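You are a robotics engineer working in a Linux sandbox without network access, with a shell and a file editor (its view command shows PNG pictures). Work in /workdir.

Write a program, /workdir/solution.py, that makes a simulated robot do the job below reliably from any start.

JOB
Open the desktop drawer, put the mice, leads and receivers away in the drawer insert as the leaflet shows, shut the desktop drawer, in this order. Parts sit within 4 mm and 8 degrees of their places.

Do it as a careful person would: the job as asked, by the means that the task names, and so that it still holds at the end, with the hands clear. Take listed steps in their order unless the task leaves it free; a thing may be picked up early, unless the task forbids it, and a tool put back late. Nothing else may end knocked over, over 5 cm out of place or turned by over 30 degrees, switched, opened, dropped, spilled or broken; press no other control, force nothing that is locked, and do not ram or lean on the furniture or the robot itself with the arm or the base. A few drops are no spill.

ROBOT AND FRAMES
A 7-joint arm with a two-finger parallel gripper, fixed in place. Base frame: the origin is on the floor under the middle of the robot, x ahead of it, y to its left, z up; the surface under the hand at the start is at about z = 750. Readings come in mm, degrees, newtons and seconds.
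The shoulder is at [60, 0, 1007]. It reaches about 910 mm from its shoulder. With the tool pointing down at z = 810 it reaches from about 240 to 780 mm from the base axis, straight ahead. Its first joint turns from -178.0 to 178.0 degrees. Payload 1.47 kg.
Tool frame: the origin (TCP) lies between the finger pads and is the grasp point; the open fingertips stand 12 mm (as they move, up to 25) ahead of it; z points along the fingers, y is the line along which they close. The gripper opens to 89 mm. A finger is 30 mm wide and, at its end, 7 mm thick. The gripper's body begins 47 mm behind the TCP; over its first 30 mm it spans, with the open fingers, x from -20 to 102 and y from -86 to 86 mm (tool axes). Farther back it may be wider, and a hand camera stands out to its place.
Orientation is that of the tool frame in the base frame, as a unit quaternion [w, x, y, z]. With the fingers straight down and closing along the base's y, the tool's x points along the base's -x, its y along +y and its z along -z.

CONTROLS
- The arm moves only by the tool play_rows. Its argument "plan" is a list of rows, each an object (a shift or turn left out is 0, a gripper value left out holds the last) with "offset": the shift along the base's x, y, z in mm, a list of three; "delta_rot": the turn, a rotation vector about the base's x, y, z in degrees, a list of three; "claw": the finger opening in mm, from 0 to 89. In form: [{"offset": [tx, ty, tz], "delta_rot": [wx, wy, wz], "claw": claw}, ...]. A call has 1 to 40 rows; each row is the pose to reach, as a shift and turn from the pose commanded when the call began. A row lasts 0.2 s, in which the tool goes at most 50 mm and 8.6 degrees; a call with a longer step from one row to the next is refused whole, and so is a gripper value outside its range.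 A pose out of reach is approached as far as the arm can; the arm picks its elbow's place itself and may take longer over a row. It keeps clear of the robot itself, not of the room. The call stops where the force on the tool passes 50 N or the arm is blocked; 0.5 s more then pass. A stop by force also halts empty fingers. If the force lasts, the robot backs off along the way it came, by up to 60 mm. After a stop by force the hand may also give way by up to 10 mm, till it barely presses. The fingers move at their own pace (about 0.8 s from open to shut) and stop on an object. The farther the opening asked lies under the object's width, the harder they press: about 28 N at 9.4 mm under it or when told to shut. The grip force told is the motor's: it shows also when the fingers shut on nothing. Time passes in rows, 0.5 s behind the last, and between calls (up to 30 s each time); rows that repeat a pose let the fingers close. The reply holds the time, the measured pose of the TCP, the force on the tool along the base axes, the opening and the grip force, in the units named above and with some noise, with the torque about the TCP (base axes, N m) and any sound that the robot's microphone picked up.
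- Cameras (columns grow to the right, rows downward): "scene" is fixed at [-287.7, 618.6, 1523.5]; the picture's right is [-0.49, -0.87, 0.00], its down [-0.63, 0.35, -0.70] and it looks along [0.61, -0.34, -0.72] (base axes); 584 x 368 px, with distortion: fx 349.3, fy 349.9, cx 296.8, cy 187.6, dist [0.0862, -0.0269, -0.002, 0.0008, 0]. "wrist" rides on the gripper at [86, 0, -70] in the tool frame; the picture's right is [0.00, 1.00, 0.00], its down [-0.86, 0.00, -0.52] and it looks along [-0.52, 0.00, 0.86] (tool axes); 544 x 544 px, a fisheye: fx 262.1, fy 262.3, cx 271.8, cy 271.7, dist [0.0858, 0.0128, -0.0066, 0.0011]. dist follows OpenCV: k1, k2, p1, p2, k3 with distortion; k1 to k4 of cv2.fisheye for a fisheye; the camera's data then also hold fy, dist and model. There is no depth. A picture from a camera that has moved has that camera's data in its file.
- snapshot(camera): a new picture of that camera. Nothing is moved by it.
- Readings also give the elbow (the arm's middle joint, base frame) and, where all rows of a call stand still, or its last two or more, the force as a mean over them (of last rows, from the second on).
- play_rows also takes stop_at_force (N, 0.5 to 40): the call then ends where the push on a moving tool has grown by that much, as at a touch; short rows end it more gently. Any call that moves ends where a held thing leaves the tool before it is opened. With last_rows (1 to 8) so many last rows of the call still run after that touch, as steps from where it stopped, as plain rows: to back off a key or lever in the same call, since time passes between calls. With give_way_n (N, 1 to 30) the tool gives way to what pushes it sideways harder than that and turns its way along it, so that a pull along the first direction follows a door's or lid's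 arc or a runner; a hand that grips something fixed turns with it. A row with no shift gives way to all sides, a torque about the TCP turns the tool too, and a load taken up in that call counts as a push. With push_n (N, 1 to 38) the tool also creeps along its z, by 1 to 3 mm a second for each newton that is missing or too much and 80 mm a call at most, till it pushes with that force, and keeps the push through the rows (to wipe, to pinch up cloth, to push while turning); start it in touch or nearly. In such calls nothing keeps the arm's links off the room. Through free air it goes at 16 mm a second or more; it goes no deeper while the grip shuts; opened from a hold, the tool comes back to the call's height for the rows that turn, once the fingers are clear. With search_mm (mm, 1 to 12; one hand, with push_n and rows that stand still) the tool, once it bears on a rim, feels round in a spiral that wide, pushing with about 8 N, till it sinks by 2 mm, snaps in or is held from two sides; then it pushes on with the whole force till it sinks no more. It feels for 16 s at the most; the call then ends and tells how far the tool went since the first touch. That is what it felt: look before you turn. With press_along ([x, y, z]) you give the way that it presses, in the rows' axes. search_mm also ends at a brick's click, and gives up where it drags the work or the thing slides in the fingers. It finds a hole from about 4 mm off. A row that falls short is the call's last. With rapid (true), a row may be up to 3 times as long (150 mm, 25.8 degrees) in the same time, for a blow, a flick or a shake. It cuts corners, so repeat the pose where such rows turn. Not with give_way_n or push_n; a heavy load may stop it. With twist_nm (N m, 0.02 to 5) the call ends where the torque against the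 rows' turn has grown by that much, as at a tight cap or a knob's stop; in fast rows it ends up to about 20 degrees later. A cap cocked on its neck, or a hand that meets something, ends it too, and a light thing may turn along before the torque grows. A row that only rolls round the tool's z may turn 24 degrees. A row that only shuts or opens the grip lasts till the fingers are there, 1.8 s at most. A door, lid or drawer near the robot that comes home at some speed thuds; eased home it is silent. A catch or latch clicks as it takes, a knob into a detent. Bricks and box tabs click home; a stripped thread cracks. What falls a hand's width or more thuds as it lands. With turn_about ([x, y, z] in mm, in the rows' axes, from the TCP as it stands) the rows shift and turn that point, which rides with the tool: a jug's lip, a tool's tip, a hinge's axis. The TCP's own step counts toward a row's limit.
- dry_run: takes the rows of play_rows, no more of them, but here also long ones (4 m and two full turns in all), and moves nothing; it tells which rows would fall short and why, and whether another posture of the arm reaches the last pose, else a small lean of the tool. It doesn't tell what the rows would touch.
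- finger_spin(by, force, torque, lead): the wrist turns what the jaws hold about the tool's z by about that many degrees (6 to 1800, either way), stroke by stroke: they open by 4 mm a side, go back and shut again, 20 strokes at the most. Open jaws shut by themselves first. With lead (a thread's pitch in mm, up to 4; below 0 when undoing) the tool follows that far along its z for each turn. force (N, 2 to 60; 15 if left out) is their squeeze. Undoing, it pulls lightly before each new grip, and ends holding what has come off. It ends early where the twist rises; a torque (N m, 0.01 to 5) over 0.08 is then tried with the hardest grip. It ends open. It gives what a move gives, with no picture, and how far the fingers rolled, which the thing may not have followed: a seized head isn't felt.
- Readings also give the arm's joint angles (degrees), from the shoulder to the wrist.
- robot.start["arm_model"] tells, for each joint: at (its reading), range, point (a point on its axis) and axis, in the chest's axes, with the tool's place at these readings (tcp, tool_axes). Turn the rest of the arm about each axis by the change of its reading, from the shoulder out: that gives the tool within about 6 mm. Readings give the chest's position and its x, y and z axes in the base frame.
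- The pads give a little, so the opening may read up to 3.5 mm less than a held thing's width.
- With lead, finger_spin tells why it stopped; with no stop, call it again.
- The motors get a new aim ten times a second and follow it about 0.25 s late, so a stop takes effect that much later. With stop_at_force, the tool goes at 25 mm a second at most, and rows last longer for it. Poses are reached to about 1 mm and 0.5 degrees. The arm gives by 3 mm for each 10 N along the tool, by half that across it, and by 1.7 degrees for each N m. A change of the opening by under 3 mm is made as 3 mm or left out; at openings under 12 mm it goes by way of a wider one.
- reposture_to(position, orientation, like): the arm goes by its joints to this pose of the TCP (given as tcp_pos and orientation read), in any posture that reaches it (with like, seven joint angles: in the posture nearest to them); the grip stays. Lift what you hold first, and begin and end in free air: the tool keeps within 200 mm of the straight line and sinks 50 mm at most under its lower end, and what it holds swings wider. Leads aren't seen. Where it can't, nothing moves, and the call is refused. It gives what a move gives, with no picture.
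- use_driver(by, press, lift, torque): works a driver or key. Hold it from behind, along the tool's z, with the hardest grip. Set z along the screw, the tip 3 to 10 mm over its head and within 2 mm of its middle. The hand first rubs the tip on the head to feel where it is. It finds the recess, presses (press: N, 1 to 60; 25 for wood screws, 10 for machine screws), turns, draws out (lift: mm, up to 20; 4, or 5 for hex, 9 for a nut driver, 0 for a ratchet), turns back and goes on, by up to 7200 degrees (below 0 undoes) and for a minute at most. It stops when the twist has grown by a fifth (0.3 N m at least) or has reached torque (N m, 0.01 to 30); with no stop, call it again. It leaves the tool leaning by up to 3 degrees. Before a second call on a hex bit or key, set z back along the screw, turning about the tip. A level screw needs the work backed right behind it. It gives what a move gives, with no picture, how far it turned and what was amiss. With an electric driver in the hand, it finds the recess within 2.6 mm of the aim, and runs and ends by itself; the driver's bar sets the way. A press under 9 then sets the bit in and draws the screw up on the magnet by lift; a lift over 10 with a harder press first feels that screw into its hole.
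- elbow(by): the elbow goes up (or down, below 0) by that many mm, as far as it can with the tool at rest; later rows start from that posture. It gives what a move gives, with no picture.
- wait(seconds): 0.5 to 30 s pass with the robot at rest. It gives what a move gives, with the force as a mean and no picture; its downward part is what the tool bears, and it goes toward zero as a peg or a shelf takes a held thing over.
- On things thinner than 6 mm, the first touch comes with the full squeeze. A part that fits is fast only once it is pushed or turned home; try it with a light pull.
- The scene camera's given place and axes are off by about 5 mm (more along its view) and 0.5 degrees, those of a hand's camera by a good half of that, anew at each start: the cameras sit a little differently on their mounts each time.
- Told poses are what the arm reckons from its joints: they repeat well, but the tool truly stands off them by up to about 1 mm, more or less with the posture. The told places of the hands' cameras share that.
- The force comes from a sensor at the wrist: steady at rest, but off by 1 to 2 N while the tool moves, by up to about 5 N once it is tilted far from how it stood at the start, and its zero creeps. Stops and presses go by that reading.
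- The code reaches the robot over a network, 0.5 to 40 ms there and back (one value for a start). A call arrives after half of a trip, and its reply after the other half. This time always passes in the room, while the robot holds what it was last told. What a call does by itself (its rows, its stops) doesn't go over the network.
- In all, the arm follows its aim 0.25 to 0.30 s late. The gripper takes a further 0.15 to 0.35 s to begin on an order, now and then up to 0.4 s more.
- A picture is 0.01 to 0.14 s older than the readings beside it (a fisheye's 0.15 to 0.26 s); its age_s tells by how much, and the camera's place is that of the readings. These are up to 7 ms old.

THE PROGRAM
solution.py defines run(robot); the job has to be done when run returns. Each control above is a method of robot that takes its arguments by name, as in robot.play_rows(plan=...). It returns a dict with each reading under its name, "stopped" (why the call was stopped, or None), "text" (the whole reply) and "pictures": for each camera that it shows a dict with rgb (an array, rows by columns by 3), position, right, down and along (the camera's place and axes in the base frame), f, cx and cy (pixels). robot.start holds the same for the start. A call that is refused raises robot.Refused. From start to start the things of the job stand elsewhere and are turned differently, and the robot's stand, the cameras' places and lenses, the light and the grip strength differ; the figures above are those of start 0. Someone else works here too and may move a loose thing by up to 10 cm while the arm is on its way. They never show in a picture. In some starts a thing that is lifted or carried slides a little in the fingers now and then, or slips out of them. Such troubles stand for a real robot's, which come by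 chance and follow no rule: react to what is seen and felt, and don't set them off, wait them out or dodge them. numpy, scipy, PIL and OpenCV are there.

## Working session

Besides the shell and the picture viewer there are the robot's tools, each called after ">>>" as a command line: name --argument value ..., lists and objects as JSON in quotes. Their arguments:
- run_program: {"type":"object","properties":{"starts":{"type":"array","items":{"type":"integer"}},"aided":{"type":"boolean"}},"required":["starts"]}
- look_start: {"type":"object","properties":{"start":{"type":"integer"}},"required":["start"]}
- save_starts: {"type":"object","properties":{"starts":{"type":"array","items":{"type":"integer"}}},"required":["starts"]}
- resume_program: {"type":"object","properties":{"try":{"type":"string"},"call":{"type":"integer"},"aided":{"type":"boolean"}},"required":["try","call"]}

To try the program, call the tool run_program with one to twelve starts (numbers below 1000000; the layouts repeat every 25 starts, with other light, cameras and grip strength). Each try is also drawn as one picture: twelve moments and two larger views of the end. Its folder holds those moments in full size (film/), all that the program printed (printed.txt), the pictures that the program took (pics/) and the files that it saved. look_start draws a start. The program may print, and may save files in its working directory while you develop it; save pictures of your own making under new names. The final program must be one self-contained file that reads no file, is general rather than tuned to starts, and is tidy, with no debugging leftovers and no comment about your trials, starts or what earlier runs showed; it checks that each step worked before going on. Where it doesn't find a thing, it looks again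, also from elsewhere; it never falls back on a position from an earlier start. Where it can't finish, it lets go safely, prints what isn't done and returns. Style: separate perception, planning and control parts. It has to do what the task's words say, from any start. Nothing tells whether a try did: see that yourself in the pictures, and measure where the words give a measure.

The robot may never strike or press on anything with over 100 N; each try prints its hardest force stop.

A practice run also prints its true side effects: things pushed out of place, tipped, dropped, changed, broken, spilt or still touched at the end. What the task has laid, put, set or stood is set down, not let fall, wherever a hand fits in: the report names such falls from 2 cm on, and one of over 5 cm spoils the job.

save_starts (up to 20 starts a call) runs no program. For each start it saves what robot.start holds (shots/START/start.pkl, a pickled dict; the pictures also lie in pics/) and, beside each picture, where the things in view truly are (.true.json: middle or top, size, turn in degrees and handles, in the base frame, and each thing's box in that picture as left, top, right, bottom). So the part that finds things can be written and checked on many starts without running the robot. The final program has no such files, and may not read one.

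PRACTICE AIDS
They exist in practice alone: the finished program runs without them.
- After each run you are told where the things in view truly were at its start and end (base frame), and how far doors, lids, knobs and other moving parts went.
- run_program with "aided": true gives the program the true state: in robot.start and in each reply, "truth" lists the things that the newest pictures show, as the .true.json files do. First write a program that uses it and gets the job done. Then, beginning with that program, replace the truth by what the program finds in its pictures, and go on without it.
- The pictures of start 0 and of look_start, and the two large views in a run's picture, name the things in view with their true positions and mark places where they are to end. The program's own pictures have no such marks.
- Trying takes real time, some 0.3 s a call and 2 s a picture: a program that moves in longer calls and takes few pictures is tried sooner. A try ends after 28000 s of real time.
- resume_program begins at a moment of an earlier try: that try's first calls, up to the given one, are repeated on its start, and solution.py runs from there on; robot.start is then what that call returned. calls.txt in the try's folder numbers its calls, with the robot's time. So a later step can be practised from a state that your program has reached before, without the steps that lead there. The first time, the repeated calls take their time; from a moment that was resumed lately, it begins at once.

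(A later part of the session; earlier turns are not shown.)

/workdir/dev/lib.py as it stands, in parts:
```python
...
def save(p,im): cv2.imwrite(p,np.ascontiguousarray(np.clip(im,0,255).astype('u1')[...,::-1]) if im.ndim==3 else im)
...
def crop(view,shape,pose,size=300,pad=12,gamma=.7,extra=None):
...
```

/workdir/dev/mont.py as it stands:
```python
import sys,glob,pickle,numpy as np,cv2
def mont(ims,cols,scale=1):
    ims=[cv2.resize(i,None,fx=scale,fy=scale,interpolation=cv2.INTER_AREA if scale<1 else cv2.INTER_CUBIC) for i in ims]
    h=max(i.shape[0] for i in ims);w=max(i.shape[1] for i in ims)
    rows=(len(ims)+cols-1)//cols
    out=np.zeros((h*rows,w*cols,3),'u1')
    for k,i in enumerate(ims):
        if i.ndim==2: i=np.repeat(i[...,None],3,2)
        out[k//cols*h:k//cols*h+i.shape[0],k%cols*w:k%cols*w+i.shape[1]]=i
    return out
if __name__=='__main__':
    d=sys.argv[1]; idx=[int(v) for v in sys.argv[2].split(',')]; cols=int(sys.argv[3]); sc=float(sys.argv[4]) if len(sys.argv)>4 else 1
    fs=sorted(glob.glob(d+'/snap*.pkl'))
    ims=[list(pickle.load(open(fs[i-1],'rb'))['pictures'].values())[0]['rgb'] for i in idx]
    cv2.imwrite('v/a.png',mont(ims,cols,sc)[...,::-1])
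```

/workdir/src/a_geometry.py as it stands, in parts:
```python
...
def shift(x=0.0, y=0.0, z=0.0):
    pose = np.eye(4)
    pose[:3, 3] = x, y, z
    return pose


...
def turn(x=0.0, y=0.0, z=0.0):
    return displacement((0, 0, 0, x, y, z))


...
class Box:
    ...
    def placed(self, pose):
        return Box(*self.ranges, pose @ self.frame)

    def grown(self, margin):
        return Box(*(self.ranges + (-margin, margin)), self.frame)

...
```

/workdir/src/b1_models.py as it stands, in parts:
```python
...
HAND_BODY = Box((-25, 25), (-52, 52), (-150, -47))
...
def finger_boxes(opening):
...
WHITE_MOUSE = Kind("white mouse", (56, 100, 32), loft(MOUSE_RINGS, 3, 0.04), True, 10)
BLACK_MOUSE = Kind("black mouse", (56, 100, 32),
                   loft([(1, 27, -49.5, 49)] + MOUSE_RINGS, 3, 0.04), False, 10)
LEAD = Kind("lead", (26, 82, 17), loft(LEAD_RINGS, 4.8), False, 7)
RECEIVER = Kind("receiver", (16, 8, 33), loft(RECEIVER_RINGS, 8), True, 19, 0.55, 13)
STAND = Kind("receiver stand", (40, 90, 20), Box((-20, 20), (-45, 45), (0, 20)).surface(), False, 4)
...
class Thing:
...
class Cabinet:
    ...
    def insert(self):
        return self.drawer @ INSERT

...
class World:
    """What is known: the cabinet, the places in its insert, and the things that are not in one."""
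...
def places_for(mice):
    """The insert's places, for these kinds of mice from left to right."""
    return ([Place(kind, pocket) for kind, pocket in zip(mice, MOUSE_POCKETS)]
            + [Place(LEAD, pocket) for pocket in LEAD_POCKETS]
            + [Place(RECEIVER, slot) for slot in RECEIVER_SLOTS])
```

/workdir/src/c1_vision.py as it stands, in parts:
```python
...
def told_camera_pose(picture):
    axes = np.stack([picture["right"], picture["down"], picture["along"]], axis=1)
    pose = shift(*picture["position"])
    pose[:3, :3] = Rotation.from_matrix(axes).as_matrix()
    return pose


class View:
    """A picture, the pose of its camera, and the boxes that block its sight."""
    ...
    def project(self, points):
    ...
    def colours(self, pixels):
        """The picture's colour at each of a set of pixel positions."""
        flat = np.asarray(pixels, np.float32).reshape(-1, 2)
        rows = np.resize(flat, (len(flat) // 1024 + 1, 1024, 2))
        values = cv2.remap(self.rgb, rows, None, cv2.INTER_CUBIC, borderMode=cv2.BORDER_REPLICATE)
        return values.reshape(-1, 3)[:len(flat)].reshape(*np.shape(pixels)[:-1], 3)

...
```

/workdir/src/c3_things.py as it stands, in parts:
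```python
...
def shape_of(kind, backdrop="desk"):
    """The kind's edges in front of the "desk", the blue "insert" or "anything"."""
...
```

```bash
        if tr.thing.kind is STAND and home is None: home=tr.thing.pose
        out.append('P:'+d(tr)+' d%d'%gap(tr.thing.pose,tr.goal)[0]);W.loose=W.without(tr.thing).loose+W.moved(tr.thing,tr.goal);return True
    for _ in range(15):
        t=in_the_way(W)
        if not t or not park(t): break
    out.append('OPEN');W.cabinet.opened=165
    for k in STOWING_ORDER:
        for _ in range(6):
            if not W.empty_places(k): break
            tr=cheapest(plan_stowing(W,t) for t in W.all_loose(k))
            if tr: out.append(d(tr));W.loose=W.without(tr.thing).loose;tr.place.filled=True
            elif not park(W.all_loose(k if k is not RECEIVER else STAND)): break
    W.cabinet.opened=0
    if home is not None: out.append('home %s'%bool(plan_transfer(W,W.all_loose(STAND)[0],home)))
    print(i,' | '.join(out),round(time.time()-t0,1),flush=True)
EOF
cd /workdir; python dev/t9.py
```

```text
1746 solution.py
0 P:w az90 l0 c0 d162 | P:l az90 l0 c2 d180 | OPEN | w az90 l10 c2 | w az90 l10 c3 | b az90 l10 c2 | b az90 l10 c5 | l az90 l10 c3 | l az-90 l0 c4 | r az90 l0 c4 | r az90 l0 c4 5.3
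1 P:w az90 l18 c8 d157 | P:w az90 l0 c0 d137 | P:b az90 l10 c2 d153 | P:l az90 l10 c5 d148 | OPEN | w az90 l10 c2 | w az90 l10 c3 | b az90 l10 c2 | b az90 l10 c3 | l az90 l10 c3 | l az-90 l0 c4 | r az90 l0 c4 | r az90 l0 c4 18.0
2 P:w az90 l0 c0 d52 | P:l az90 l0 c0 d130 | P:l az90 l0 c0 d170 | P:r az90 l0 c2 d66 | OPEN | w az90 l10 c2 | w az90 l10 c5 | b az90 l10 c2 | b az90 l10 c3 | l az-90 l0 c3 | l az90 l10 c3 | r az90 l0 c4 | r az90 l0 c4 | home True 5.0
3 P:w az90 l0 c0 d105 | P:l az90 l0 c0 d108 | P:l az90 l0 c6 d158 | OPEN | w az90 l10 c2 | w az90 l10 c3 | b az90 l10 c2 | b az90 l0 c4 | l az90 l10 c3 | l az90 l10 c3 | r az90 l0 c4 | r az90 l0 c4 4.4
4 P:w az90 l0 c0 d80 | P:w az90 l0 c0 d72 | P:b az90 l10 c2 d235 | P:l az90 l0 c0 d52 | P:b az-90 l0 c0 d14 | OPEN | w az90 l10 c2 | w az90 l10 c3 | b az90 l10 c2 | b az90 l10 c3 | l az-90 l0 c3 | l az90 l10 c3 | r az90 l0 c4 | r az90 l0 c4 9.4
5 P:w az90 l0 c0 d181 | P:b az-90 l0 c0 d53 | P:b az90 l0 c0 d89 | P:w az-90 l0 c0 d55 | OPEN | w az90 l10 c2 | w az90 l10 c3 | b az90 l10 c2 | b az90 l10 c3 | l az-90 l0 c3 | l az90 l10 c3 | r az90 l0 c4 | r az90 l0 c4 3.5
6 P:b az90 l0 c0 d258 | P:l az90 l18 c10 d185 | P:l az90 l0 c0 d10 | OPEN | w az90 l10 c2 | w az90 l10 c9 | b az-90 l0 c2 | b az90 l10 c3 | l az90 l10 c3 | l az90 l10 c3 | r az90 l0 c4 | r az90 l0 c4 6.5
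7 P:w az90 l0 c0 d113 | P:b az90 l0 c0 d71 | P:l az180 l18 c15 d181 | OPEN | w az90 l10 c2 | w az90 l10 c3 | b az90 l10 c2 | b az90 l10 c3 | l az90 l10 c3 | l az90 l10 c3 | r az90 l0 c4 | r az90 l0 c4 5.3
8 P:w az90 l0 c4 d263 | P:l az90 l0 c0 d37 | OPEN | w az90 l10 c2 | w az90 l10 c3 | b az-90 l0 c2 | b az-90 l10 c5 | l az-90 l0 c2 | l az90 l10 c3 | r az90 l0 c4 | r az90 l0 c4 4.5
9 P:w az-90 l-18 c5 d76 | P:l az90 l10 c2 d179 | OPEN | w az90 l10 c2 | w az90 l10 c3 | b az-90 l0 c3 | b az90 l0 c9 | l az90 l10 c3 | l az90 l10 c3 | r az90 l0 c4 | r az90 l0 c4 5.1
10 P:w az90 l0 c0 d82 | P:b az90 l0 c0 d111 | P:r az90 l0 c0 d37 | OPEN | w az90 l10 c2 | w az90 l10 c3 | b az-90 l0 c2 | b az90 l10 c3 | l az-90 l0 c3 | l az90 l10 c3 | r az90 l0 c4 | r az90 l0 c6 | home True 4.8
11 P:w az-90 l0 c1 d63 | P:b az-90 l0 c2 d96 | P:l az90 l0 c0 d72 | OPEN | w az90 l10 c2 | w az90 l10 c3 | b az90 l10 c2 | b az90 l10 c3 | l az-90 l0 c3 | l az90 l10 c3 | r az90 l0 c4 | r az90 l0 c4 3.4
12 P:w az90 l0 c0 d16 | P:b az90 l0 c0 d69 | P:l az90 l0 c0 d59 | P:l az-90 l0 c1 d131 | OPEN | w az90 l10 c2 | w az90 l10 c5 | b az90 l10 c2 | b az90 l10 c5 | l az90 l10 c3 | l az90 l10 c3 | r az90 l0 c4 | r az90 l0 c4 3.8
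13 P:w az90 l0 c0 d200 | P:b az90 l0 c0 d74 | P:l az90 l0 c0 d36 | OPEN | w az90 l10 c2 | w az90 l10 c3 | b az90 l10 c2 | b az90 l10 c3 | l az-90 l0 c3 | l az90 l10 c3 | r az90 l0 c4 | r az90 l0 c4 4.1
14 P:w az-90 l-18 c6 d59 | P:b az-90 l0 c4 d179 | P:l az-90 l10 c2 d143 | OPEN | w az90 l10 c2 | w az90 l10 c4 | b az90 l10 c2 | b az90 l10 c3 | l az-90 l0 c3 | l az90 l10 c3 | r az90 l0 c4 | r az90 l0 c4 4.8
15 P:w az90 l10 c9 d186 | P:b az-90 l10 c3 d143 | P:l az90 l0 c0 d243 | OPEN | w az90 l10 c2 | w az90 l10 c3 | b az90 l10 c2 | b az-90 l0 c4 | l az90 l10 c3 | l az-90 l10 c5 | r az90 l0 c4 | r az90 l0 c4 5.7
16 P:b az90 l0 c0 d192 | OPEN | w az-90 l10 c4 | w az90 l0 c8 | b az90 l10 c2 | b az90 l10 c3 | l az-90 l0 c3 | P:l az90 l0 c8 d11 | l az90 l10 c3 | r az90 l0 c4 | r az90 l0 c4 5.8
17 P:w az90 l0 c0 d46 | P:w az-90 l10 c3 d76 | P:b az90 l0 c0 d13 | P:b az90 l0 c7 d148 | P:l az90 l0 c0 d42 | P:l az90 l10 c4 d159 | OPEN | w az90 l10 c2 | w az90 l10 c3 | b az90 l10 c6 | b az90 l10 c3 | l az90 l10 c3 | l az90 l10 c3 | r az90 l0 c4 | r az90 l0 c4 4.8
18 P:w az-90 l-18 c8 d119 | P:l az90 l0 c0 d122 | P:l az90 l0 c0 d113 | OPEN | w az90 l10 c2 | w az90 l10 c3 | b az90 l10 c2 | b az90 l10 c3 | l az90 l10 c3 | l az90 l10 c3 | r az90 l0 c4 | r az90 l0 c4 2.0
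19 P:b az-90 l0 c2 d113 | P:b az90 l0 c0 d33 | P:l az90 l0 c0 d91 | P:r az90 l0 c0 d45 | OPEN | w az90 l10 c2 | w az90 l0 c6 | b az90 l10 c2 | b az90 l10 c3 | l az-90 l0 c3 | l az90 l10 c3 | r az90 l0 c4 | r az90 l0 c4 | home True 1.9
20 P:l az90 l0 c0 d111 | P:l az90 l10 c2 d99 | P:r az90 l0 c0 d37 | P:b az90 l-10 c2 d114 | OPEN | w az90 l10 c2 | w az90 l0 c4 | b az90 l10 c2 | b az90 l10 c3 | l az90 l10 c3 | l az90 l10 c3 | r az90 l0 c4 | r az90 l0 c4 | home True 2.6
21 P:w az90 l0 c0 d161 | P:w az90 l0 c3 d87 | P:b az90 l0 c0 d103 | OPEN | w az-90 l0 c5 | w az90 l10 c3 | b az90 l10 c2 | b az90 l10 c3 | l az-90 l0 c3 | l az90 l10 c4 | r az90 l0 c4 | r az90 l0 c4 4.6
22 P:b az90 l-10 c2 d150 | P:l az-90 l10 c3 d135 | OPEN | w az90 l0 c3 | w az90 l28 c6 | b az90 l10 c2 | b az90 l10 c4 | l az90 l10 c3 | l az-90 l10 c6 | r az90 l0 c4 | r az90 l0 c4 3.9
23 P:w az90 l0 c0 d106 | P:b az90 l0 c0 d109 | P:l az90 l0 c0 d118 | OPEN | w az90 l10 c2 | w az90 l10 c3 | b az90 l10 c2 | b az90 l10 c3 | l az90 l10 c3 | l az90 l10 c3 | r az90 l0 c4 | r az90 l0 c4 2.9
24 P:l az90 l0 c0 d125 | P:l az90 l0 c0 d117 | P:w az90 l0 c0 d63 | OPEN | w az90 l10 c2 | w az90 l0 c8 | b az90 l10 c2 | b az90 l10 c7 | l az90 l10 c3 | l az90 l10 c3 | r az90 l0 c4 | r az90 l0 c4 5.8
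```

>>> run_program --starts '[0]' --aided true

```text
start 0: the program ran to its end; ended at 575 s after 233 calls; force stops 0; side effects: none; picture: runs/011_start0/film.png
truly, at the start (base frame, mm): desktop drawer middle [532.0, 490.0, 780.0], slid to 0.0 (shut 0.0, open 165.0); white travel mouse middle [81.0, 520.0, 766.0], turned 22.0 degrees; white travel mouse middle [355.0, 370.0, 766.0], turned -63.0 degrees; black travel mouse middle [445.0, 56.0, 766.0], turned 71.0 degrees; black travel mouse middle [740.0, -31.0, 766.0], turned -115.0 degrees; tied lead middle [285.0, 272.0, 758.0], turned 62.0 degrees; white receiver middle [109.0, 405.0, 775.0], turned -37.0 degrees; tied lead middle [505.0, 330.0, 758.0], turned -158.0 degrees; white receiver middle [144.0, 378.0, 775.0], turned -37.0 degrees
truly, at the end (base frame, mm): desktop drawer middle [416.0, 373.0, 780.0], slid to 164.9 (shut 0.0, open 165.0); white travel mouse middle [348.0, 484.0, 784.0], turned -45.0 degrees; white travel mouse middle [407.0, 425.0, 784.0], turned -45.0 degrees; black travel mouse middle [466.0, 364.0, 784.0], turned -44.0 degrees; black travel mouse middle [526.0, 306.0, 784.0], turned -45.0 degrees; tied lead middle [592.0, 269.0, 779.0], turned -45.0 degrees; white receiver middle [109.0, 405.0, 775.0], turned -37.0 degrees; tied lead middle [310.0, 548.0, 779.0], turned -45.0 degrees; white receiver middle [144.0, 378.0, 775.0], turned -37.0 degrees; drawer insert middle [440.0, 398.0, 769.0], turned -45.0 degrees; leaflet middle [575.0, 533.0, 971.0], turned -45.0 degrees; receiver stand middle [126.0, 392.0, 760.0], turned -37.0 degrees
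truly, parts that move: desktop drawer slides from 0 (shut) to 165 (open) mm: 0 at the start, 0 to 165 on the way, 164.9 at the end
#27 Looking again, as the fingers have missed the lead.
#137 Looking again, as the lead doesn't sit in its place.
#167 Looking again, as the lead doesn't sit in its place.
#183 Looking again, as the lead is no longer where it was.
#199 Looking again, as the lead is no longer where it was.
#215 Looking again, as the lead is no longer where it was.
#231 Giving up, as the lead is no longer where it was.
calls 233 pics 63 cpu 133 wall 492
```

```bash
cd /workdir; cut -c1-230 runs/011_start0/log.txt | head -150
```

```text
#1 PIC 1 scene<leaflet_guesses<find_cabinet<do<run<run cpu 1
#2 t6 reposture<find_cabinet<do<run<run 0 [ 363.5  310.7 1049.7] w 88.9 g 0.1 F [-0.4, 0.0, -0.2] j [ 45 -32   0 147   0  30   0]  
#3 t8 play<travel<go<views_from<find_cabinet<do 5 [ 362.7  311.1 1049.9] w 88.9 g 0.0 F [-0.4, 0.1, -0.1] j [ 45 -32   1 148   0  30   1]  
#4 PIC 2 wrist<views_from<find_cabinet<do<run<run cpu 3
#5 t12 play<travel<go<views_from<find_cabinet<do 17 [ 149.   549.4 1040.3] w 88.9 g 0.0 F [-0.3, 0.1, 0.3] j [ 51   8  35 100 -15  64  46]  
#6 PIC 3 wrist<views_from<find_cabinet<do<run<run cpu 3
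#7 t14 play<travel<go<views_from<find_cabinet<do 12 [ 363.1  310.7 1040.5] w 88.9 g 0.1 F [-0.6, 0.1, -0.2] j [ 35 -20   9 128   4  57  -3]  
#8 PIC 4 wrist<views_from<find_cabinet<do<run<run cpu 3
#9 t18 play<travel<go<views_from<find_cabinet<do 17 [ 605.1  101.1 1040.1] w 88.9 g 0.1 F [-0.3, 0.3, -0.3] j [ 20   6 -13 102  12  62 -43]  
#10 PIC 5 wrist<views_from<find_cabinet<do<run<run cpu 3
    find_camera_mount [ 1.8 -0.6  2.5 -0.3  0.1  0.2]
    fit_cabinet [490.8 448.2 750.    0.    0.  -44.9]
    find_things ['white mouse[355. 370.]', 'white mouse[ 81. 520.]', 'lead[285. 272.]', 'lead[505. 330.]', 'receiver stand[126. 391.]', 'black mouse[444.  56.]', 'black mouse[742. -32.]']
    receivers_in 2
== TRANSFER white mouse [ -40.9 -151.4  -18.4] -> [-120. -230.    0.] desk az90 lean0 cost 0.0
#11 t43 open_to<reach_for<carry_out<make_room<open_drawer<persist 3 [ 605.1  101.1 1040. ] w 70.0 g 0.2 F [-0.5, 0.1, -0.2] j [ 20   6 -13 102  12  62 -43]  
#12 t48 play<travel<go<reach_for<carry_out<make_room 22 [354.8 369.4 836.5] w 70.0 g 0.1 F [-0.2, -0.3, -0.1] j [ 44  12   7 126  -2  43  26]  
#13 PIC 6 wrist<look_at<reach_for<carry_out<make_room<open_drawer cpu 26
    fit white mouse 0.92 seen 1.00 change [ 0.4 -1.  -0.2] err [ 0.5 -1.   0.   0.   0.  -0.5]
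    fit lead 0.86 seen 0.56 change [-1.1 -0.3 -0.8] err [-0.7 -0.5  0.5  0.   0.  -0.3]
#14 t50 play<travel<move<reach_for<carry_out<make_room 5 [354.8 369.2 836.6] w 70.0 g 0.0 F [-0.1, 0.2, 0.1] j [ 44  11   7 127  -2  42  27]  
#15 t53 play<feel<creep<take<carry_out<make_room 11 [353.9 369.6 781.2] w 70.0 g 0.0 F [0.0, 0.5, -0.3] j [ 45  18   7 128  -4  34  28]  
#16 t55 shut_on<take<carry_out<make_room<open_drawer<persist 3 [353.5 369.1 782.1] w 56.1 g 27.6 F [-0.2, -0.3, 0.2] j [ 45  18   7 128  -4  34  28]  
#17 t56 play<feel<creep<take<carry_out<make_room 3 [354.8 368.9 795.7] w 56.1 g 28.0 F [-0.3, 0.1, -0.6] j [ 44  16   7 128  -3  36  27]  
#18 t59 play<travel<go<put_on_desk<carry_out<make_room 11 [243.5 370.5 797.4] w 56.1 g 28.4 F [-0.2, -0.1, -0.6] j [ 49   7  15 140  -4  32  21]  
#19 t61 play<feel<put_on_desk<carry_out<make_room<open_drawer 8 [243.5 370.7 782. ] w 56.1 g 28.4 F [0.0, -0.1, 0.3] j [ 49  10  14 141  -5  30  22] stopped in row 8: the force on the tool changed by as much as was asked; the comm
#20 t62 open_to<let_go<put_on_desk<carry_out<make_room<open_drawer 3 [243.5 370.8 782. ] w 70.4 g 0.1 F [0.0, 0.1, 0.2] j [ 49  10  14 141  -5  30  22]  
#21 t64 play<travel<move<let_go<put_on_desk<carry_out 6 [243.7 370.8 837.1] w 70.4 g 0.1 F [-0.2, 0.0, 0.0] j [ 48   1  16 139  -1  39  19]  
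== TRANSFER lead [  93.4  -74.3 -112.9] -> [ 100. -230.    0.] desk az90 lean0 cost 0.6
#22 t66 open_to<reach_for<carry_out<make_room<open_drawer<persist 3 [243.7 370.6 836.8] w 39.6 g 0.0 F [-0.3, -0.1, 0.2] j [ 48   1  16 139  -1  39  19]  
#23 t70 play<travel<go<reach_for<carry_out<make_room 18 [504.5 329.3 836.9] w 39.6 g 0.1 F [-0.3, 0.0, 0.1] j [ 41  24  -5 107   3  49 102]  
#24 PIC 7 wrist<look_at<reach_for<carry_out<make_room<open_drawer cpu 27
    fit lead 0.80 seen 1.00 change [ 0.3  1.3 -0.1] err [0.9 1.5 0.5 0.  0.  0.1]
#25 t72 play<travel<move<reach_for<carry_out<make_room 5 [504.7 328.  837. ] w 39.6 g 0.1 F [-0.3, -0.1, 0.0] j [ 41  24  -5 107   2  48 103]  
#26 t75 play<feel<creep<take<carry_out<make_room 12 [505.1 328.9 781.9] w 39.6 g 0.1 F [-0.4, 0.0, 0.2] j [ 40  30  -4 108   4  42 102]  
#27 t77 shut_on<take<carry_out<make_room<open_drawer<persist 3 [505.1 328.9 782. ] w 13.6 g 0.1 F [-0.4, -0.2, 0.1] j [ 40  30  -4 108   4  42 102]  
** Looking again, as the fingers have missed the lead.
#28 t78 open_to<free_hand<persist<do<run<run 3 [505.1 328.9 782. ] w 23.5 g 0.0 F [-0.4, 0.0, 0.3] j [ 40  30  -4 108   4  42 102]  
#29 t80 play<travel<move<free_hand<persist<do 6 [505.  328.7 837.6] w 23.5 g 0.1 F [-0.4, -0.1, -0.1] j [ 41  24  -5 107   3  49 102]  
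#30 t86 play<travel<go<views_from<survey<persist 28 [ 597.1  101.4 1039. ] w 23.5 g 0.1 F [-0.5, 0.2, 0.1] j [ 17   4 -10 104  11  61 -42]  
#31 t88 open_to<views_from<survey<persist<do<run 3 [ 597.2  101.8 1039.3] w 88.9 g 0.0 F [-0.4, 0.0, 0.0] j [ 17   4 -10 104  11  61 -42]  
#32 PIC 8 wrist<views_from<survey<persist<do<run cpu 27
#33 t92 play<travel<go<views_from<survey<persist 17 [ 356.3  313.4 1040. ] w 88.9 g 0.1 F [-0.5, -0.1, 0.0] j [ 34 -20  11 129   5  57  -2]  
#34 PIC 9 wrist<views_from<survey<persist<do<run cpu 27
#35 t95 play<travel<go<views_from<survey<persist 12 [ 144.7  553.7 1039.7] w 88.9 g 0.1 F [-0.2, 0.1, -0.2] j [ 48   9  40  99 -17  64  48]  
#36 PIC 10 wrist<views_from<survey<persist<do<run cpu 27
    find_things ['white mouse[ 81. 520.]', 'white mouse[245. 371.]', 'lead[285. 272.]', 'lead[432. 341.]', 'receiver stand[127. 391.]', 'black mouse[444.  56.]', 'black mouse[741. -33.]']
    receivers_in 2
== TRANSFER lead [  34.6 -117.6  -99. ] -> [  80. -230.    0.] desk az90 lean0 cost 0.0
#37 t112 open_to<reach_for<carry_out<make_room<open_drawer<persist 3 [ 144.9  553.5 1039.7] w 39.6 g 0.1 F [-0.4, 0.1, -0.2] j [ 48   9  39 100 -17  64  48]  
#38 t118 play<travel<go<reach_for<carry_out<make_room 27 [432.3 341.3 837.4] w 39.6 g 0.1 F [-0.5, 0.0, 0.0] j [ 28  17  16 119  -7  45 102]  
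#39 PIC 11 wrist<look_at<reach_for<carry_out<make_room<open_drawer cpu 42
    fit lead 0.86 seen 1.00 change [-0.4  0.5  0.1] err [-0.4  1.1  0.5  0.   0.   0.2]
#40 t120 play<travel<move<reach_for<carry_out<make_room 5 [432.9 340.7 836.6] w 39.6 g 0.0 F [-0.4, -0.1, 0.2] j [ 27  17  16 119  -6  45 101]  
#41 t122 play<feel<creep<take<carry_out<make_room 11 [432.6 340.3 782.2] w 39.6 g 0.1 F [-0.3, -0.1, -0.1] j [ 28  24  14 120  -9  37 102]  
#42 t124 shut_on<take<carry_out<make_room<open_drawer<persist 3 [433.4 339.6 782.1] w 26.0 g 27.0 F [-0.2, -0.2, 0.0] j [ 28  24  14 120  -9  37 102]  
#43 t125 play<feel<creep<take<carry_out<make_room 3 [432.4 341.  797.1] w 26.0 g 28.1 F [0.0, 0.1, -0.1] j [ 29  22  14 120  -9  39 102]  
#44 t129 play<travel<go<put_on_desk<carry_out<make_room 16 [384.8 228.  796.9] w 26.0 g 27.4 F [-0.1, 0.0, -0.3] j [  7   5  28 144  -5  32  -6]  
#45 t131 play<feel<put_on_desk<carry_out<make_room<open_drawer 8 [385.  229.  782.3] w 26.0 g 27.7 F [-0.3, -0.1, -0.1] j [  7   8  27 144  -8  30  -4] stopped in row 8: the force on the tool changed by as much as was asked; the c
#46 t132 open_to<let_go<put_on_desk<carry_out<make_room<open_drawer 3 [385.  229.  782.4] w 40.0 g 0.0 F [-0.2, 0.0, -0.1] j [  7   8  27 144  -8  30  -4]  
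#47 t134 play<travel<move<let_go<put_on_desk<carry_out 6 [385.6 229.3 837. ] w 40.0 g 0.1 F [-0.2, -0.1, 0.0] j [  7  -1  28 142   1  39 -11]  
#48 t139 play<travel<go<views_from<survey<open_drawer 19 [ 596.9  101.3 1040.4] w 40.0 g 0.0 F [-0.7, -0.1, 0.0] j [ -2   4  10 103   9  62 -41]  
#49 t141 open_to<views_from<survey<open_drawer<persist<do 3 [ 597.7  101.7 1039.7] w 88.9 g 0.1 F [-0.3, -0.1, 0.0] j [ -2   4  10 103   9  61 -41]  
#50 PIC 12 wrist<views_from<survey<open_drawer<persist<do cpu 43
#51 t144 play<travel<go<views_from<survey<open_drawer 12 [ 356.5  313.6 1040.9] w 88.9 g 0.0 F [-0.7, 0.0, -0.1] j [ 11 -23  31 128  15  59 -10]  
#52 PIC 13 wrist<views_from<survey<open_drawer<persist<do cpu 43
#53 t148 play<travel<go<views_from<survey<open_drawer 17 [ 144.3  553.5 1039.3] w 88.9 g 0.0 F [-0.7, 0.0, -0.4] j [ 25  16  68  99 -27  66  54]  
#54 PIC 14 wrist<views_from<survey<open_drawer<persist<do cpu 43
    find_things ['white mouse[245. 371.]', 'white mouse[ 82. 520.]', 'lead[286. 272.]', 'lead[385. 228.]', 'receiver stand[127. 391.]', 'black mouse[445.  57.]', 'black mouse[741. -33.]']
    receivers_in 2
#55 t160 open_to<move_drawer<open_drawer<persist<do<run 3 [ 144.3  553.5 1039.4] w 29.9 g 0.1 F [-0.1, -0.1, -0.1] j [ 25  16  68  99 -27  66  54]  
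#56 t166 play<travel<go<move_drawer<open_drawer<persist 26 [451.3 409.1 872.5] w 29.9 g 0.0 F [-0.3, 0.1, -0.1] j [-19  38  71 119 -60  40 -49]  
#57 t169 play<feel<creep<move_drawer<open_drawer<persist 12 [466.3 423.9 816.6] w 29.9 g 0.0 F [-0.4, -0.3, -0.3] j [-10  45  61 114 -68  37 -45]  
#58 t171 shut_on<move_drawer<open_drawer<persist<do<run 3 [465.  422.3 816.1] w 9.7 g 28.1 F [-2.7, -2.8, 0.2] j [-10  45  61 114 -68  37 -45]  
#59 t178 play<feel<move_drawer<open_drawer<persist<do 32 [356.3 314.  815.9] w 9.7 g 27.6 F [-0.4, 3.1, -0.4] j [-42  24  81 147 -69  21 -38]  
#60 t180 play<feel<move_drawer<open_drawer<persist<do 15 [348.2 305.7 815.8] w 9.7 g 28.0 F [-1.0, 3.9, -0.1] j [-47  22  85 149 -69  20 -38] stopped in row 12: the force on the tool changed by as much as was asked; the commanded 
#61 t183 open_to<move_drawer<open_drawer<persist<do<run 3 [348.2 305.7 815.8] w 30.4 g 0.0 F [-0.4, -0.1, -0.2] j [-46  22  85 149 -69  20 -38]  
#62 t184 play<travel<move<move_drawer<open_drawer<persist 6 [334.4 289.9 872.9] w 30.4 g 0.0 F [-0.4, -0.3, -0.3] j [-69  35 112 152 -62  36 -44]  
#63 t190 play<travel<go<views_from<check_drawer<open_drawer 24 [483.8 271.8 940.1] w 30.4 g 0.0 F [-0.5, 0.1, -0.2] j [-71  21 103 135 -29  29   7]  
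#64 t192 open_to<views_from<check_drawer<open_drawer<persist<do 3 [483.7 271.8 940. ] w 88.4 g 0.2 F [-0.5, 0.1, 0.0] j [-71  21 103 135 -29  29   7]  
#65 PIC 15 wrist<views_from<check_drawer<open_drawer<persist<do cpu 54
#66 t194 play<travel<go<views_from<check_drawer<open_drawer 9 [313.5 440.5 939.8] w 88.4 g 0.0 F [-0.4, -0.3, 0.0] j [-62   7 123 134 -26  28  36]  
#67 PIC 16 wrist<views_from<check_drawer<open_drawer<persist<do cpu 54
    fit_insert 0.89 seen 1.00 change [ 0.1 -1.7  0.   0.   0.  -0. ]
    find_things []
== TRANSFER white mouse [-340.5 -238.4   67.6] -> [-126.   -76.6   -0. ] place az90 lean10 cost 2.1
#68 t198 open_to<reach_for<carry_out<stow<persist<do 3 [314.  441.2 939.6] w 70.4 g 0.2 F [-0.4, -0.1, -0.2] j [-62   7 123 134 -26  28  36]  
#69 t203 play<travel<go<reach_for<carry_out<stow 20 [ 83.9 516.3 838.7] w 70.4 g 0.1 F [-0.4, -0.2, -0.1] j [-49 -20 134 124  31  37 -49]  
#70 PIC 17 wrist<look_at<reach_for<carry_out<stow<persist cpu 56
    fit white mouse 0.93 seen 1.00 change [-0.4  0.7 -0.9] err [ 0.1  0.5  0.   0.   0.  -0.2]
    fit receiver stand 0.74 seen 1.00 change [ 0.4  0.8 -0.4] err [-0.3  0.4 -0.   0.   0.  -0.1]
#71 t204 play<travel<move<reach_for<carry_out<stow 5 [ 81.7 517.1 839.1] w 70.4 g 0.0 F [-0.2, -0.2, -0.1] j [-49 -20 134 124  32  37 -48]  
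#72 t207 play<feel<creep<take<carry_out<stow 12 [ 81.9 516.7 784.2] w 70.4 g 0.1 F [0.0, 0.1, 0.1] j [-55 -27 142 124  40  30 -55]  
#73 t209 shut_on<take<carry_out<stow<persist<do 3 [ 81.9 516.8 784.4] w 56.1 g 28.0 F [0.2, -0.1, 0.3] j [-55 -27 142 124  40  30 -55]  
#74 t210 play<feel<creep<take<carry_out<stow 3 [ 82.  516.5 798.4] w 56.1 g 28.1 F [-0.1, -0.3, -1.2] j [-54 -25 140 124  38  33 -53]  
#75 t216 play<travel<go<put_into<carry_out<stow 23 [345.3 480.1 824.8] w 56.1 g 28.1 F [-0.1, -0.3, -0.8] j [-69 -36 125 115  41  40 -13]  
#76 PIC 18 wrist<put_into<carry_out<stow<persist<do cpu 57
    fit_held white mouse change [-0.  -0.8 -2.3 -2.7  0.1 -0.3] prior err [ 0.2 -0.1  0.9  0.5 -0.3  0.5] post err [ 0.2 -0.1 -1.3 -2.2 -0.2  0.2]
    fit_insert 0.78 seen 0.44 change [-0.8 -0.2  0.   0.   0.   0.1]
#77 t217 play<travel<move<feel_in<put_into<carry_out 5 [343.5 480.2 820.3] w 56.1 g 27.9 F [-0.4, -0.3, -0.6] j [-68 -35 126 117  43  36 -14]  
#78 t220 play<feel<feel_in<put_into<carry_out<stow 13 [344.7 480.5 803.2] w 56.1 g 27.5 F [-0.5, -0.3, 0.4] j [-70 -36 129 117  44  34 -15] stopped in row 13: the force on the tool changed by as much as was asked; the commanded po
#79 t222 open_to<let_go<put_into<carry_out<stow<persist 3 [344.7 480.5 803.2] w 66.4 g 0.1 F [-0.3, -0.2, 0.0] j [-70 -36 129 117  44  34 -15]  
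#80 t224 play<travel<move<let_go<put_into<carry_out 6 [344.  480.6 858.6] w 66.4 g 0.2 F [-0.1, -0.1, -0.2] j [-64 -32 120 116  38  40 -10]  
#81 PIC 19 wrist<carry_out<stow<persist<do<run cpu 57
    fit white mouse 0.94 seen 1.00 change [ 0.5  1.1 -0. ] err [ 0.2 -0.2  0.   0.   0.   0.1]
== TRANSFER white mouse [-119.3 -227.8    0.6] -> [-42.  -76.7   0. ] place az90 lean10 cost 3.9
#82 t225 open_to<reach_for<carry_out<stow<persist<do 3 [344.  480.6 858.5] w 70.4 g 0.1 F [-0.3, 0.0, -0.3] j [-64 -32 120 116  38  40 -10]  
#83 t229 play<travel<go<reach_for<carry_out<stow 17 [242.  368.5 838.9] w 70.4 g 0.0 F [-0.2, -0.3, 0.0] j [-12 -17  80 147  27  29   0]  
#84 PIC 20 wrist<look_at<reach_for<carry_out<stow<persist cpu 57
    fit white mouse 0.92 seen 1.00 change [-0.7 -0.1 -0.1] err [ 0.4  0.2  0.   0.   0.  -0.4]
    fit lead 0.78 seen 0.60 change [-0.5  1.2  0.4] err [0.1 0.8 0.5 0.  0.  0.8]
    fit receiver stand 0.74 seen 0.60 change [-0.5 -0.9  0.9] err [ 0.2  1.3 -0.   0.   0.   0.8]
#85 t231 play<travel<move<reach_for<carry_out<stow 5 [242.6 369.3 839. ] w 70.4 g 0.0 F [-0.1, -0.2, 0.1] j [-12 -17  80 147  27  29   0]  
#86 t234 play<feel<creep<take<carry_out<stow 12 [241.4 368.9 782.6] w 70.4 g 0.0 F [-0.2, -0.2, -0.4] j [-46 -16 117 148  33  18  -4]  
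#87 t236 shut_on<take<carry_out<stow<persist<do 3 [241.2 368.9 783.7] w 56.1 g 27.7 F [0.2, -0.3, 0.1] j [-46 -16 116 148  33  19  -4]  
#88 t237 play<feel<creep<take<carry_out<stow 4 [241.8 369.2 798.3] w 56.1 g 28.1 F [-0.2, -0.1, -0.7] j [-37 -14 106 148  27  21   0]  
#89 t241 play<travel<go<put_into<carry_out<stow 19 [403.8 421.4 824.9] w 56.1 g 27.8 F [-0.2, -0.3, -0.9] j [-79 -31 128 119  38  37 -20]  
#90 PIC 21 wrist<put_into<carry_out<stow<persist<do cpu 57
    fit_held white mouse change [ 0.1  0.5 -0.8 -0.5 -0.4 -0.2] prior err [ 0.3 -1.   0.   0.2  0.   0.7] post err [ 0.3 -0.3 -0.7 -0.3 -0.4  0.6]
    fit_insert 0.80 seen 0.43 change [-0.4  0.4  0.   0.   0.  -0.1]
#91 t243 play<travel<move<feel_in<put_into<carry_out 5 [403.4 421.7 819.5] w 56.1 g 27.3 F [-0.4, -0.2, -0.8] j [-79 -31 128 119  39  36 -21]  
#92 t246 play<feel<feel_in<put_into<carry_out<stow 14 [403.6 421.8 801.8] w 56.1 g 27.8 F [-0.3, -0.2, 0.7] j [-82 -33 131 119  43  34 -23] stopped in row 14: the force on the tool changed by as much as was asked; the commanded po
#93 t248 open_to<let_go<put_into<carry_out<stow<persist 3 [403.6 421.7 801.8] w 66.4 g 0.0 F [-0.3, 0.0, -0.2] j [-82 -33 131 119  43  34 -24]  
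#94 t250 play<travel<move<let_go<put_into<carry_out 6 [403.1 420.9 857. ] w 66.4 g 0.1 F [0.1, -0.4, -0.3] j [-75 -27 123 119  35  40 -19]  
#95 PIC 22 wrist<carry_out<stow<persist<do<run cpu 57
    fit white mouse 0.93 seen 1.00 change [ 0.2  0.5 -0. ] err [ 0.  -0.1  0.   0.   0.   0. ]
== TRANSFER black mouse [ 518.3 -163.3  -69.5] -> [126.  -76.3   0. ] place az90 lean10 cost 2.1
#96 t251 open_to<reach_for<carry_out<stow<persist<do 3 [403.2 421.1 857. ] w 70.4 g 0.1 F [-0.2, -0.3, -0.1] j [-75 -27 123 119  35  40 -19]  
#97 t257 play<travel<go<reach_for<carry_out<stow 28 [738.4 -31.4 838.8] w 70.4 g 0.0 F [0.3, -0.3, 0.0] j [-146  -58  123   78   49   60   -2]  
#98 PIC 23 wrist<look_at<reach_for<carry_out<stow<persist cpu 58
    fit black mouse 0.62 seen 1.00 change [-1.1 -2.1 -0.3] err [ 0.2 -0.1 -0.   0.   0.   0.2]
#99 t259 play<travel<move<reach_for<carry_out<stow 5 [735.9 -30.  839.2] w 70.4 g 0.0 F [0.2, -0.5, 0.1] j [-144  -58  123   79   49   60   -1]  
#100 t262 play<feel<creep<take<carry_out<stow 12 [736.2 -29.1 783.2] w 70.4 g 0.1 F [0.0, -0.1, 0.0] j [-146  -62  126   80   53   55   -3]  
#101 t264 shut_on<take<carry_out<stow<persist<do 3 [736.3 -28.9 783.5] w 56.1 g 28.2 F [-0.1, -0.3, 0.2] j [-146  -62  126   80   53   55   -3]  
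#102 t265 play<feel<creep<take<carry_out<stow 4 [736.4 -30.  799.6] w 56.1 g 28.3 F [0.2, -0.1, -0.8] j [-145  -61  125   79   52   56   -2]  
#103 t271 play<travel<go<put_into<carry_out<stow 24 [522.7 303.9 823.9] w 56.1 g 27.5 F [-0.5, 0.0, -1.0] j [-101  -31  130  116   41   39  -40]  
#104 PIC 24 wrist<put_into<carry_out<stow<persist<do cpu 58
    fit_held black mouse change [-0.1  0.1 -0.3 -0.9  0.   0. ] prior err [-0.1 -0.7 -1.   0.1 -0.1 -0. ] post err [-0.2 -0.4 -1.3 -0.8 -0.1 -0. ]
    fit_insert 0.67 seen 0.33 change [ 1.2 -0.5  0.   0.   0.   0.3]
#105 t272 play<travel<move<feel_in<put_into<carry_out 5 [523.5 301.7 818.5] w 56.1 g 28.2 F [0.0, -0.4, -0.7] j [-102  -31  132  116   43   38  -42]  
#106 t276 play<feel<feel_in<put_into<carry_out<stow 13 [523.5 302.4 801.5] w 56.1 g 27.6 F [-0.3, 0.0, -0.7] j [-103  -33  133  117   45   36  -44] stopped in row 13: the force on the tool changed by as much as was asked; the comm
#107 t277 open_to<let_go<put_into<carry_out<stow<persist 3 [523.3 302.5 802. ] w 66.4 g 0.1 F [-0.5, 0.0, 0.0] j [-103  -33  133  117   45   36  -44]  
#108 t279 play<travel<move<let_go<put_into<carry_out 6 [523.1 302.1 856.5] w 66.4 g 0.0 F [-0.2, -0.2, -0.1] j [-97 -28 126 116  38  42 -39]  
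#109 PIC 25 wrist<carry_out<stow<persist<do<run cpu 58
    fit black mouse 0.54 seen 1.00 change [ 0.1  1.  -2.1] err [ 1.   0.7  0.   0.   0.  -1.8]
== TRANSFER black mouse [ 242.6 -310.5  117.5] -> [ 42.  -76.8   0. ] place az90 lean10 cost 4.9
#110 t280 open_to<reach_for<carry_out<stow<persist<do 3 [522.9 302.  857.3] w 70.4 g 0.0 F [-0.2, -0.2, -0.1] j [-97 -28 126 116  38  42 -39]  
#111 t286 play<travel<go<reach_for<carry_out<stow 28 [449.   56.1 839. ] w 70.4 g 0.1 F [0.0, -0.3, 0.1] j [-117   -6  122  134   12   52 -165]  
#112 PIC 26 wrist<look_at<reach_for<carry_out<stow<persist cpu 59
    fit black mouse 0.57 seen 1.00 change [-1.3 -0.4 -3. ] err [-0.3 -0.3  0.   0.   0.  -1.1]
```

View /workdir/runs/011_start0/film.png

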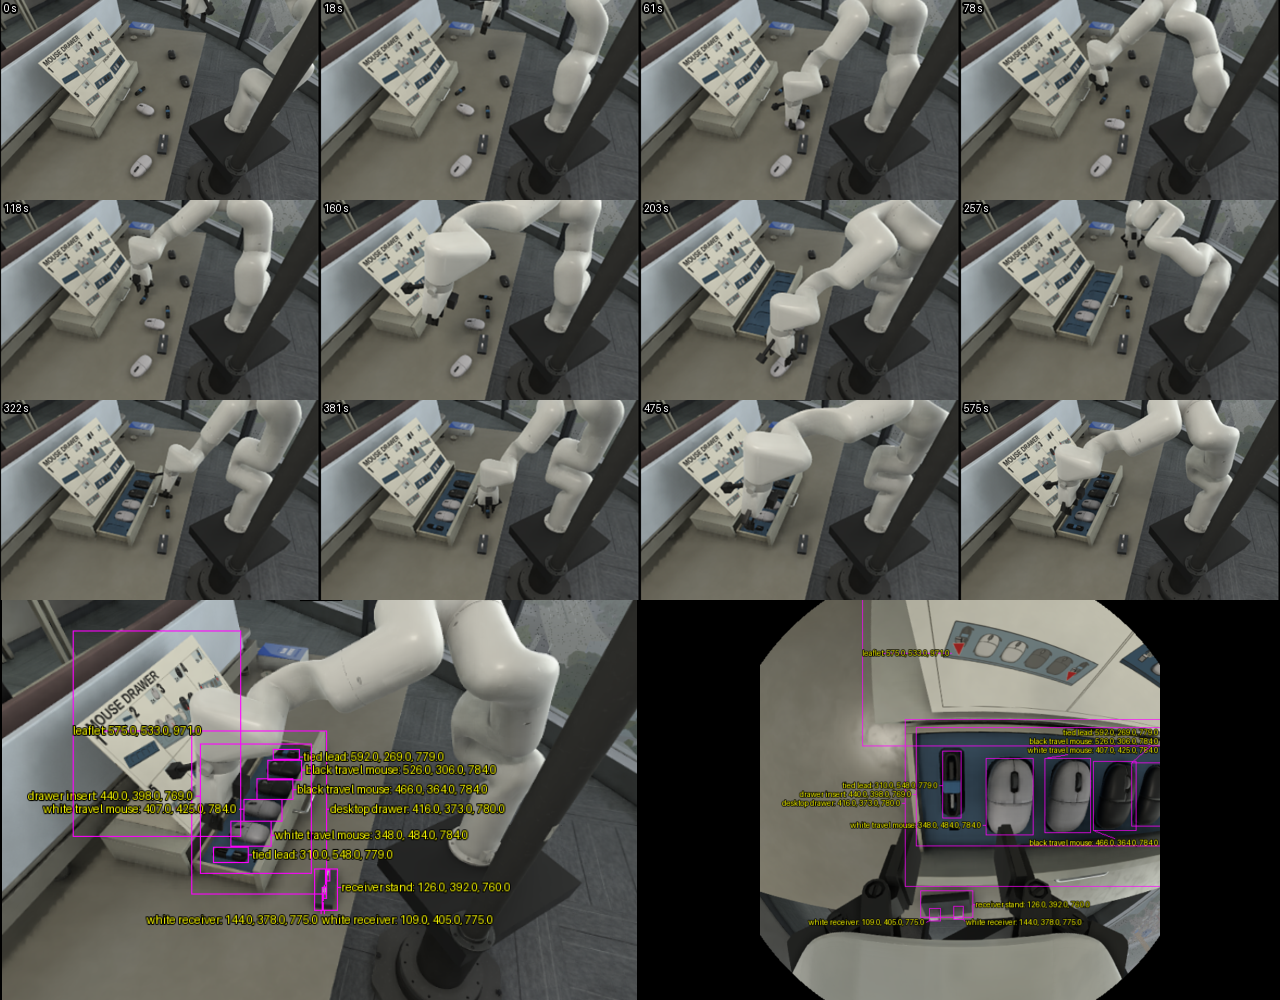

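```bash
cd /workdir; cat > dev/lg.sh <<'EOF'
#!/bin/bash
# compact log: lg.sh run from to [all]
f=$(ls -d /workdir/runs/$1*|head -1)/log.txt
awk -v a=${2:-0} -v b=${3:-9999} -v all=${4:-0} '/^#/{n=substr($1,2)+0} n>=a&&n<=b{ if($0~/^#/&&$2!="PIC"&&!all) next; print}' $f | sed -E 's/play<(travel<|feel<)?//; s/<(carry_out|persist|do|run|stow|make_room|open_drawer)//g; s/stopped in row ([0-9]+): the force on the tool changed.*/TOUCH \1/; s/ +/ /g; s/\[ /[/g; s/wrist<//; s/ cpu [0-9]+//' | cut -c1-170
EOF
chmod +x dev/lg.sh; dev/lg.sh 011 112 185
```

```text
#112 PIC 26 look_at<reach_for
 fit black mouse 0.57 seen 1.00 change [-1.3 -0.4 -3. ] err [-0.3 -0.3 0. 0. 0. -1.1]
#118 PIC 27 put_into
 fit_held black mouse change [-0. 0.4 -2.1 -2.5 -0.5 0.2] prior err [0.4 -1.1 1.9 -0.1 -0. -0.6] post err [0.2 -0. -0.2 -2.6 -0.5 -0.4]
 fit_insert 0.93 seen 0.18 change [-0.8 -0.7 0. 0. 0. -0. ]
#123 PIC 28 wrist
 fit black mouse 0.54 seen 1.00 change [1.1 0.9 -0.6] err [0.6 0.7 0. 0. 0. -1.3]
== TRANSFER lead [80.3 -230.9 0. ] -> [-198. -56.5 0. ] place az90 lean10 cost 3.4
#126 PIC 29 look_at<reach_for
 fit lead 0.80 seen 1.00 change [-0.4 -1.6 -0.2] err [-0.3 -0.9 0.5 0. 0. 0.6]
 fit lead 0.72 seen 1.00 change [-0.4 -1. -0.3] err [0.1 -0.2 0.5 0. 0. 0. ]
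#132 PIC 30 put_into
 fit_held lead change [-0.1 -0.6 -0.8 -0.7 -0.8 0.4] prior err [0.4 0.7 0.2 -0. 0.1 -0.5] post err [0.3 0.2 -0.6 -0.7 -0.8 -0.2]
 fit_insert 0.00 seen 0.00 change [-0. 0. 0. 0. 0. 0.]
#137 PIC 31 wrist
 fit lead 0.47 seen 1.00 change [-1.6 0.1 -4.1] err [-1.8 -0.2 0. 0. 0. -3.7]
** Looking again, as the lead doesn't sit in its place.
#142 PIC 32 views_from<check_drawer<survey
#144 PIC 33 views_from<check_drawer<survey
 fit_insert 0.92 seen 0.25 change [0.7 0.8 0. 0. 0. -0.3]
 fit white mouse 0.88 seen 1.00 change [-0.1 0.4 0. ] err [1. 0. 0. 0. 0. 0.1]
 fit white mouse 0.91 seen 1.00 change [-0.8 0.6 0. ] err [0.2 -0.4 0. 0. 0. 0.1]
 fit black mouse 0.59 seen 1.00 change [-0.9 0.1 0.5] err [-0.8 0.6 0. 0. 0. -0.4]
 fit black mouse 0.57 seen 1.00 change [-1.1 1.2 0.3] err [-0.4 0.3 0. 0. 0. 0.4]
 find_things ['white mouse[348. 484.]', 'white mouse[405. 427.]', 'lead[314. 542.]', 'black mouse[526. 306.]']
#146 PIC 34 views_from<survey
#148 PIC 35 views_from<survey
#150 PIC 36 views_from<survey
 find_things ['lead[285. 273.]', 'receiver stand[126. 392.]']
 receivers_in 2
== TRANSFER lead [-21.7 -269.8 107.5] -> [198. -55.7 -0. ] place az-90 lean0 cost 3.9
#153 PIC 37 look_at<reach_for
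 fit lead 0.77 seen 1.00 change [-0.5 -0.6 0.1] err [-0. -0.3 0.5 0. 0. 0.7]
#159 PIC 38 put_into
 fit_held None
 fit_insert 0.93 seen 0.08 change [0. 0.2 0. 0. 0. 0. ]
#167 PIC 39 wrist
 fit lead 0.45 seen 1.00 change [0.3 -0.4 0.5] err [0.1 -0.4 0. 0. 0. 0.6]
** Looking again, as the lead doesn't sit in its place.
#172 PIC 40 views_from<check_drawer<survey
#174 PIC 41 views_from<check_drawer<survey
 fit_insert 0.93 seen 0.13 change [0.1 0.4 0. 0. 0. -0. ]
 fit white mouse 0.88 seen 1.00 change [-0.1 0.3 0.1] err [0.4 -0.2 0. 0. 0. 0.2]
 fit white mouse 0.91 seen 1.00 change [-0.8 0.5 -0. ] err [0.2 0.1 0. 0. 0. 0. ]
 fit black mouse 0.59 seen 1.00 change [-1. -0. 0.7] err [-0.8 1.1 0. 0. 0. -0.2]
 fit black mouse 0.58 seen 1.00 change [-1.5 0.9 0.4] err [-0.7 0.7 0. 0. 0. 0.5]
 find_things ['white mouse[348. 484.]', 'lead[586. 273.]', 'white mouse[405. 427.]', 'lead[314. 542.]', 'black mouse[526. 306.]', 'black mouse[470. 362.]']
#176 PIC 42 views_from<survey
#178 PIC 43 views_from<survey
#180 PIC 44 views_from<survey
 find_things ['receiver stand[127. 391.]']
 receivers_in 2
== TRANSFER lead [-191.7 -58.3 -0.8] -> [-198. -55.1 -0. ] place az90 lean10 cost 6.6
#183 PIC 45 look_at<reach_for
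 fit lead 0.41 seen 1.00 change [-4.1 4.3 175.7] err [2.9 3.2 6.5 0. 0. 175. ]
** Looking again, as the lead is no longer where it was.
```

```bash
cd /workdir; cat > dev/rec.py <<'EOF'
from lib import *
NM={'white travel mouse':WHITE_MOUSE,'black travel mouse':BLACK_MOUSE,'tied lead':LEAD,'white receiver':RECEIVER,'receiver stand':STAND}
KN={k.name:k for k in NM.values()}
def rdir(run): return sorted(glob.glob('/workdir/runs/%s*'%run))[0]
def load(run,n):
    r=pickle.load(open(rdir(run)+'/p%03d.pkl'%n,'rb'))
    if n<=5 and os.path.exists(rdir(run)+'/p006.pkl') and not r['state']: r['mount0']=r['mount'];r['mount']=pickle.load(open(rdir(run)+'/p006.pkl','rb'))['mount']
    hand=[b.grown(1).placed(r['tool']) for b in (*finger_boxes(r['opening']),HAND_BODY)]
    r['view']=View(r['picture'],r['tool']@r['mount'],hand) if r['picture'].get('model')=='fisheye' else View(r['picture'],told_camera_pose(r['picture']))
    if r['state']:
        s=r['state'];W=World(Cabinet(*s['cab']),places_for([WHITE_MOUSE]*2+[BLACK_MOUSE]*2),[Thing(KN[k],p) for k,p in s['loose']])
        for p,f in zip(W.places,s['filled']): p.filled=f
        r['world']=W
    r['things']=[Thing(NM[t['name']],shift(*t['centre'])@turn(z=t['yaw']-(90 if NM[t['name']] is STAND else 0))@shift(z=-NM[t['name']].size[2]/2)) for t in r['truth'] or [] if t['name'] in NM]
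    return r
def every(run):
    for f in sorted(glob.glob(rdir(run)+'/p[0-9]*.pkl')): yield int(f[-7:-4]),load(run,int(f[-7:-4]))
def near(r,kind,P=None):
    P=r['tool'][:3,3] if P is None else P
    return min([t for t in r['things'] if t.kind is kind],key=lambda t:np.linalg.norm(t.middle-P),default=None)
def zoom(v,P,half,size=300,gamma=.6):
    c=v.project(np.array(P));h=half*270/np.linalg.norm(P-v.eye);s=size/2/h
    g=(np.stack(np.meshgrid(np.arange(size),np.arange(size)),-1)+.5)/s-.5+c-h
    return (255*(np.clip(v.colours(g),0,255)/255)**gamma).astype('u1')
EOF
python - <<'EOF'
import sys; sys.path.insert(0,'dev')
from rec import *
ims=[]
for n,k in ((25,BLACK_MOUSE),(30,LEAD),(31,LEAD),(39,LEAD)):
    r=load('011',n);t=near(r,k)
    ims.append(zoom(r['view'],t.middle,65,380,.6))
for n,k in ((25,BLACK_MOUSE),(38,LEAD),(31,LEAD),(39,LEAD)):
    r=load('011',n);t=near(r,k)
    ims.append(crop(r['view'],shape_of(k,'insert'),t.pose,380,20,.6))
save('v/a.png',mont(ims,4))
EOF
```

```text
(no output)
```

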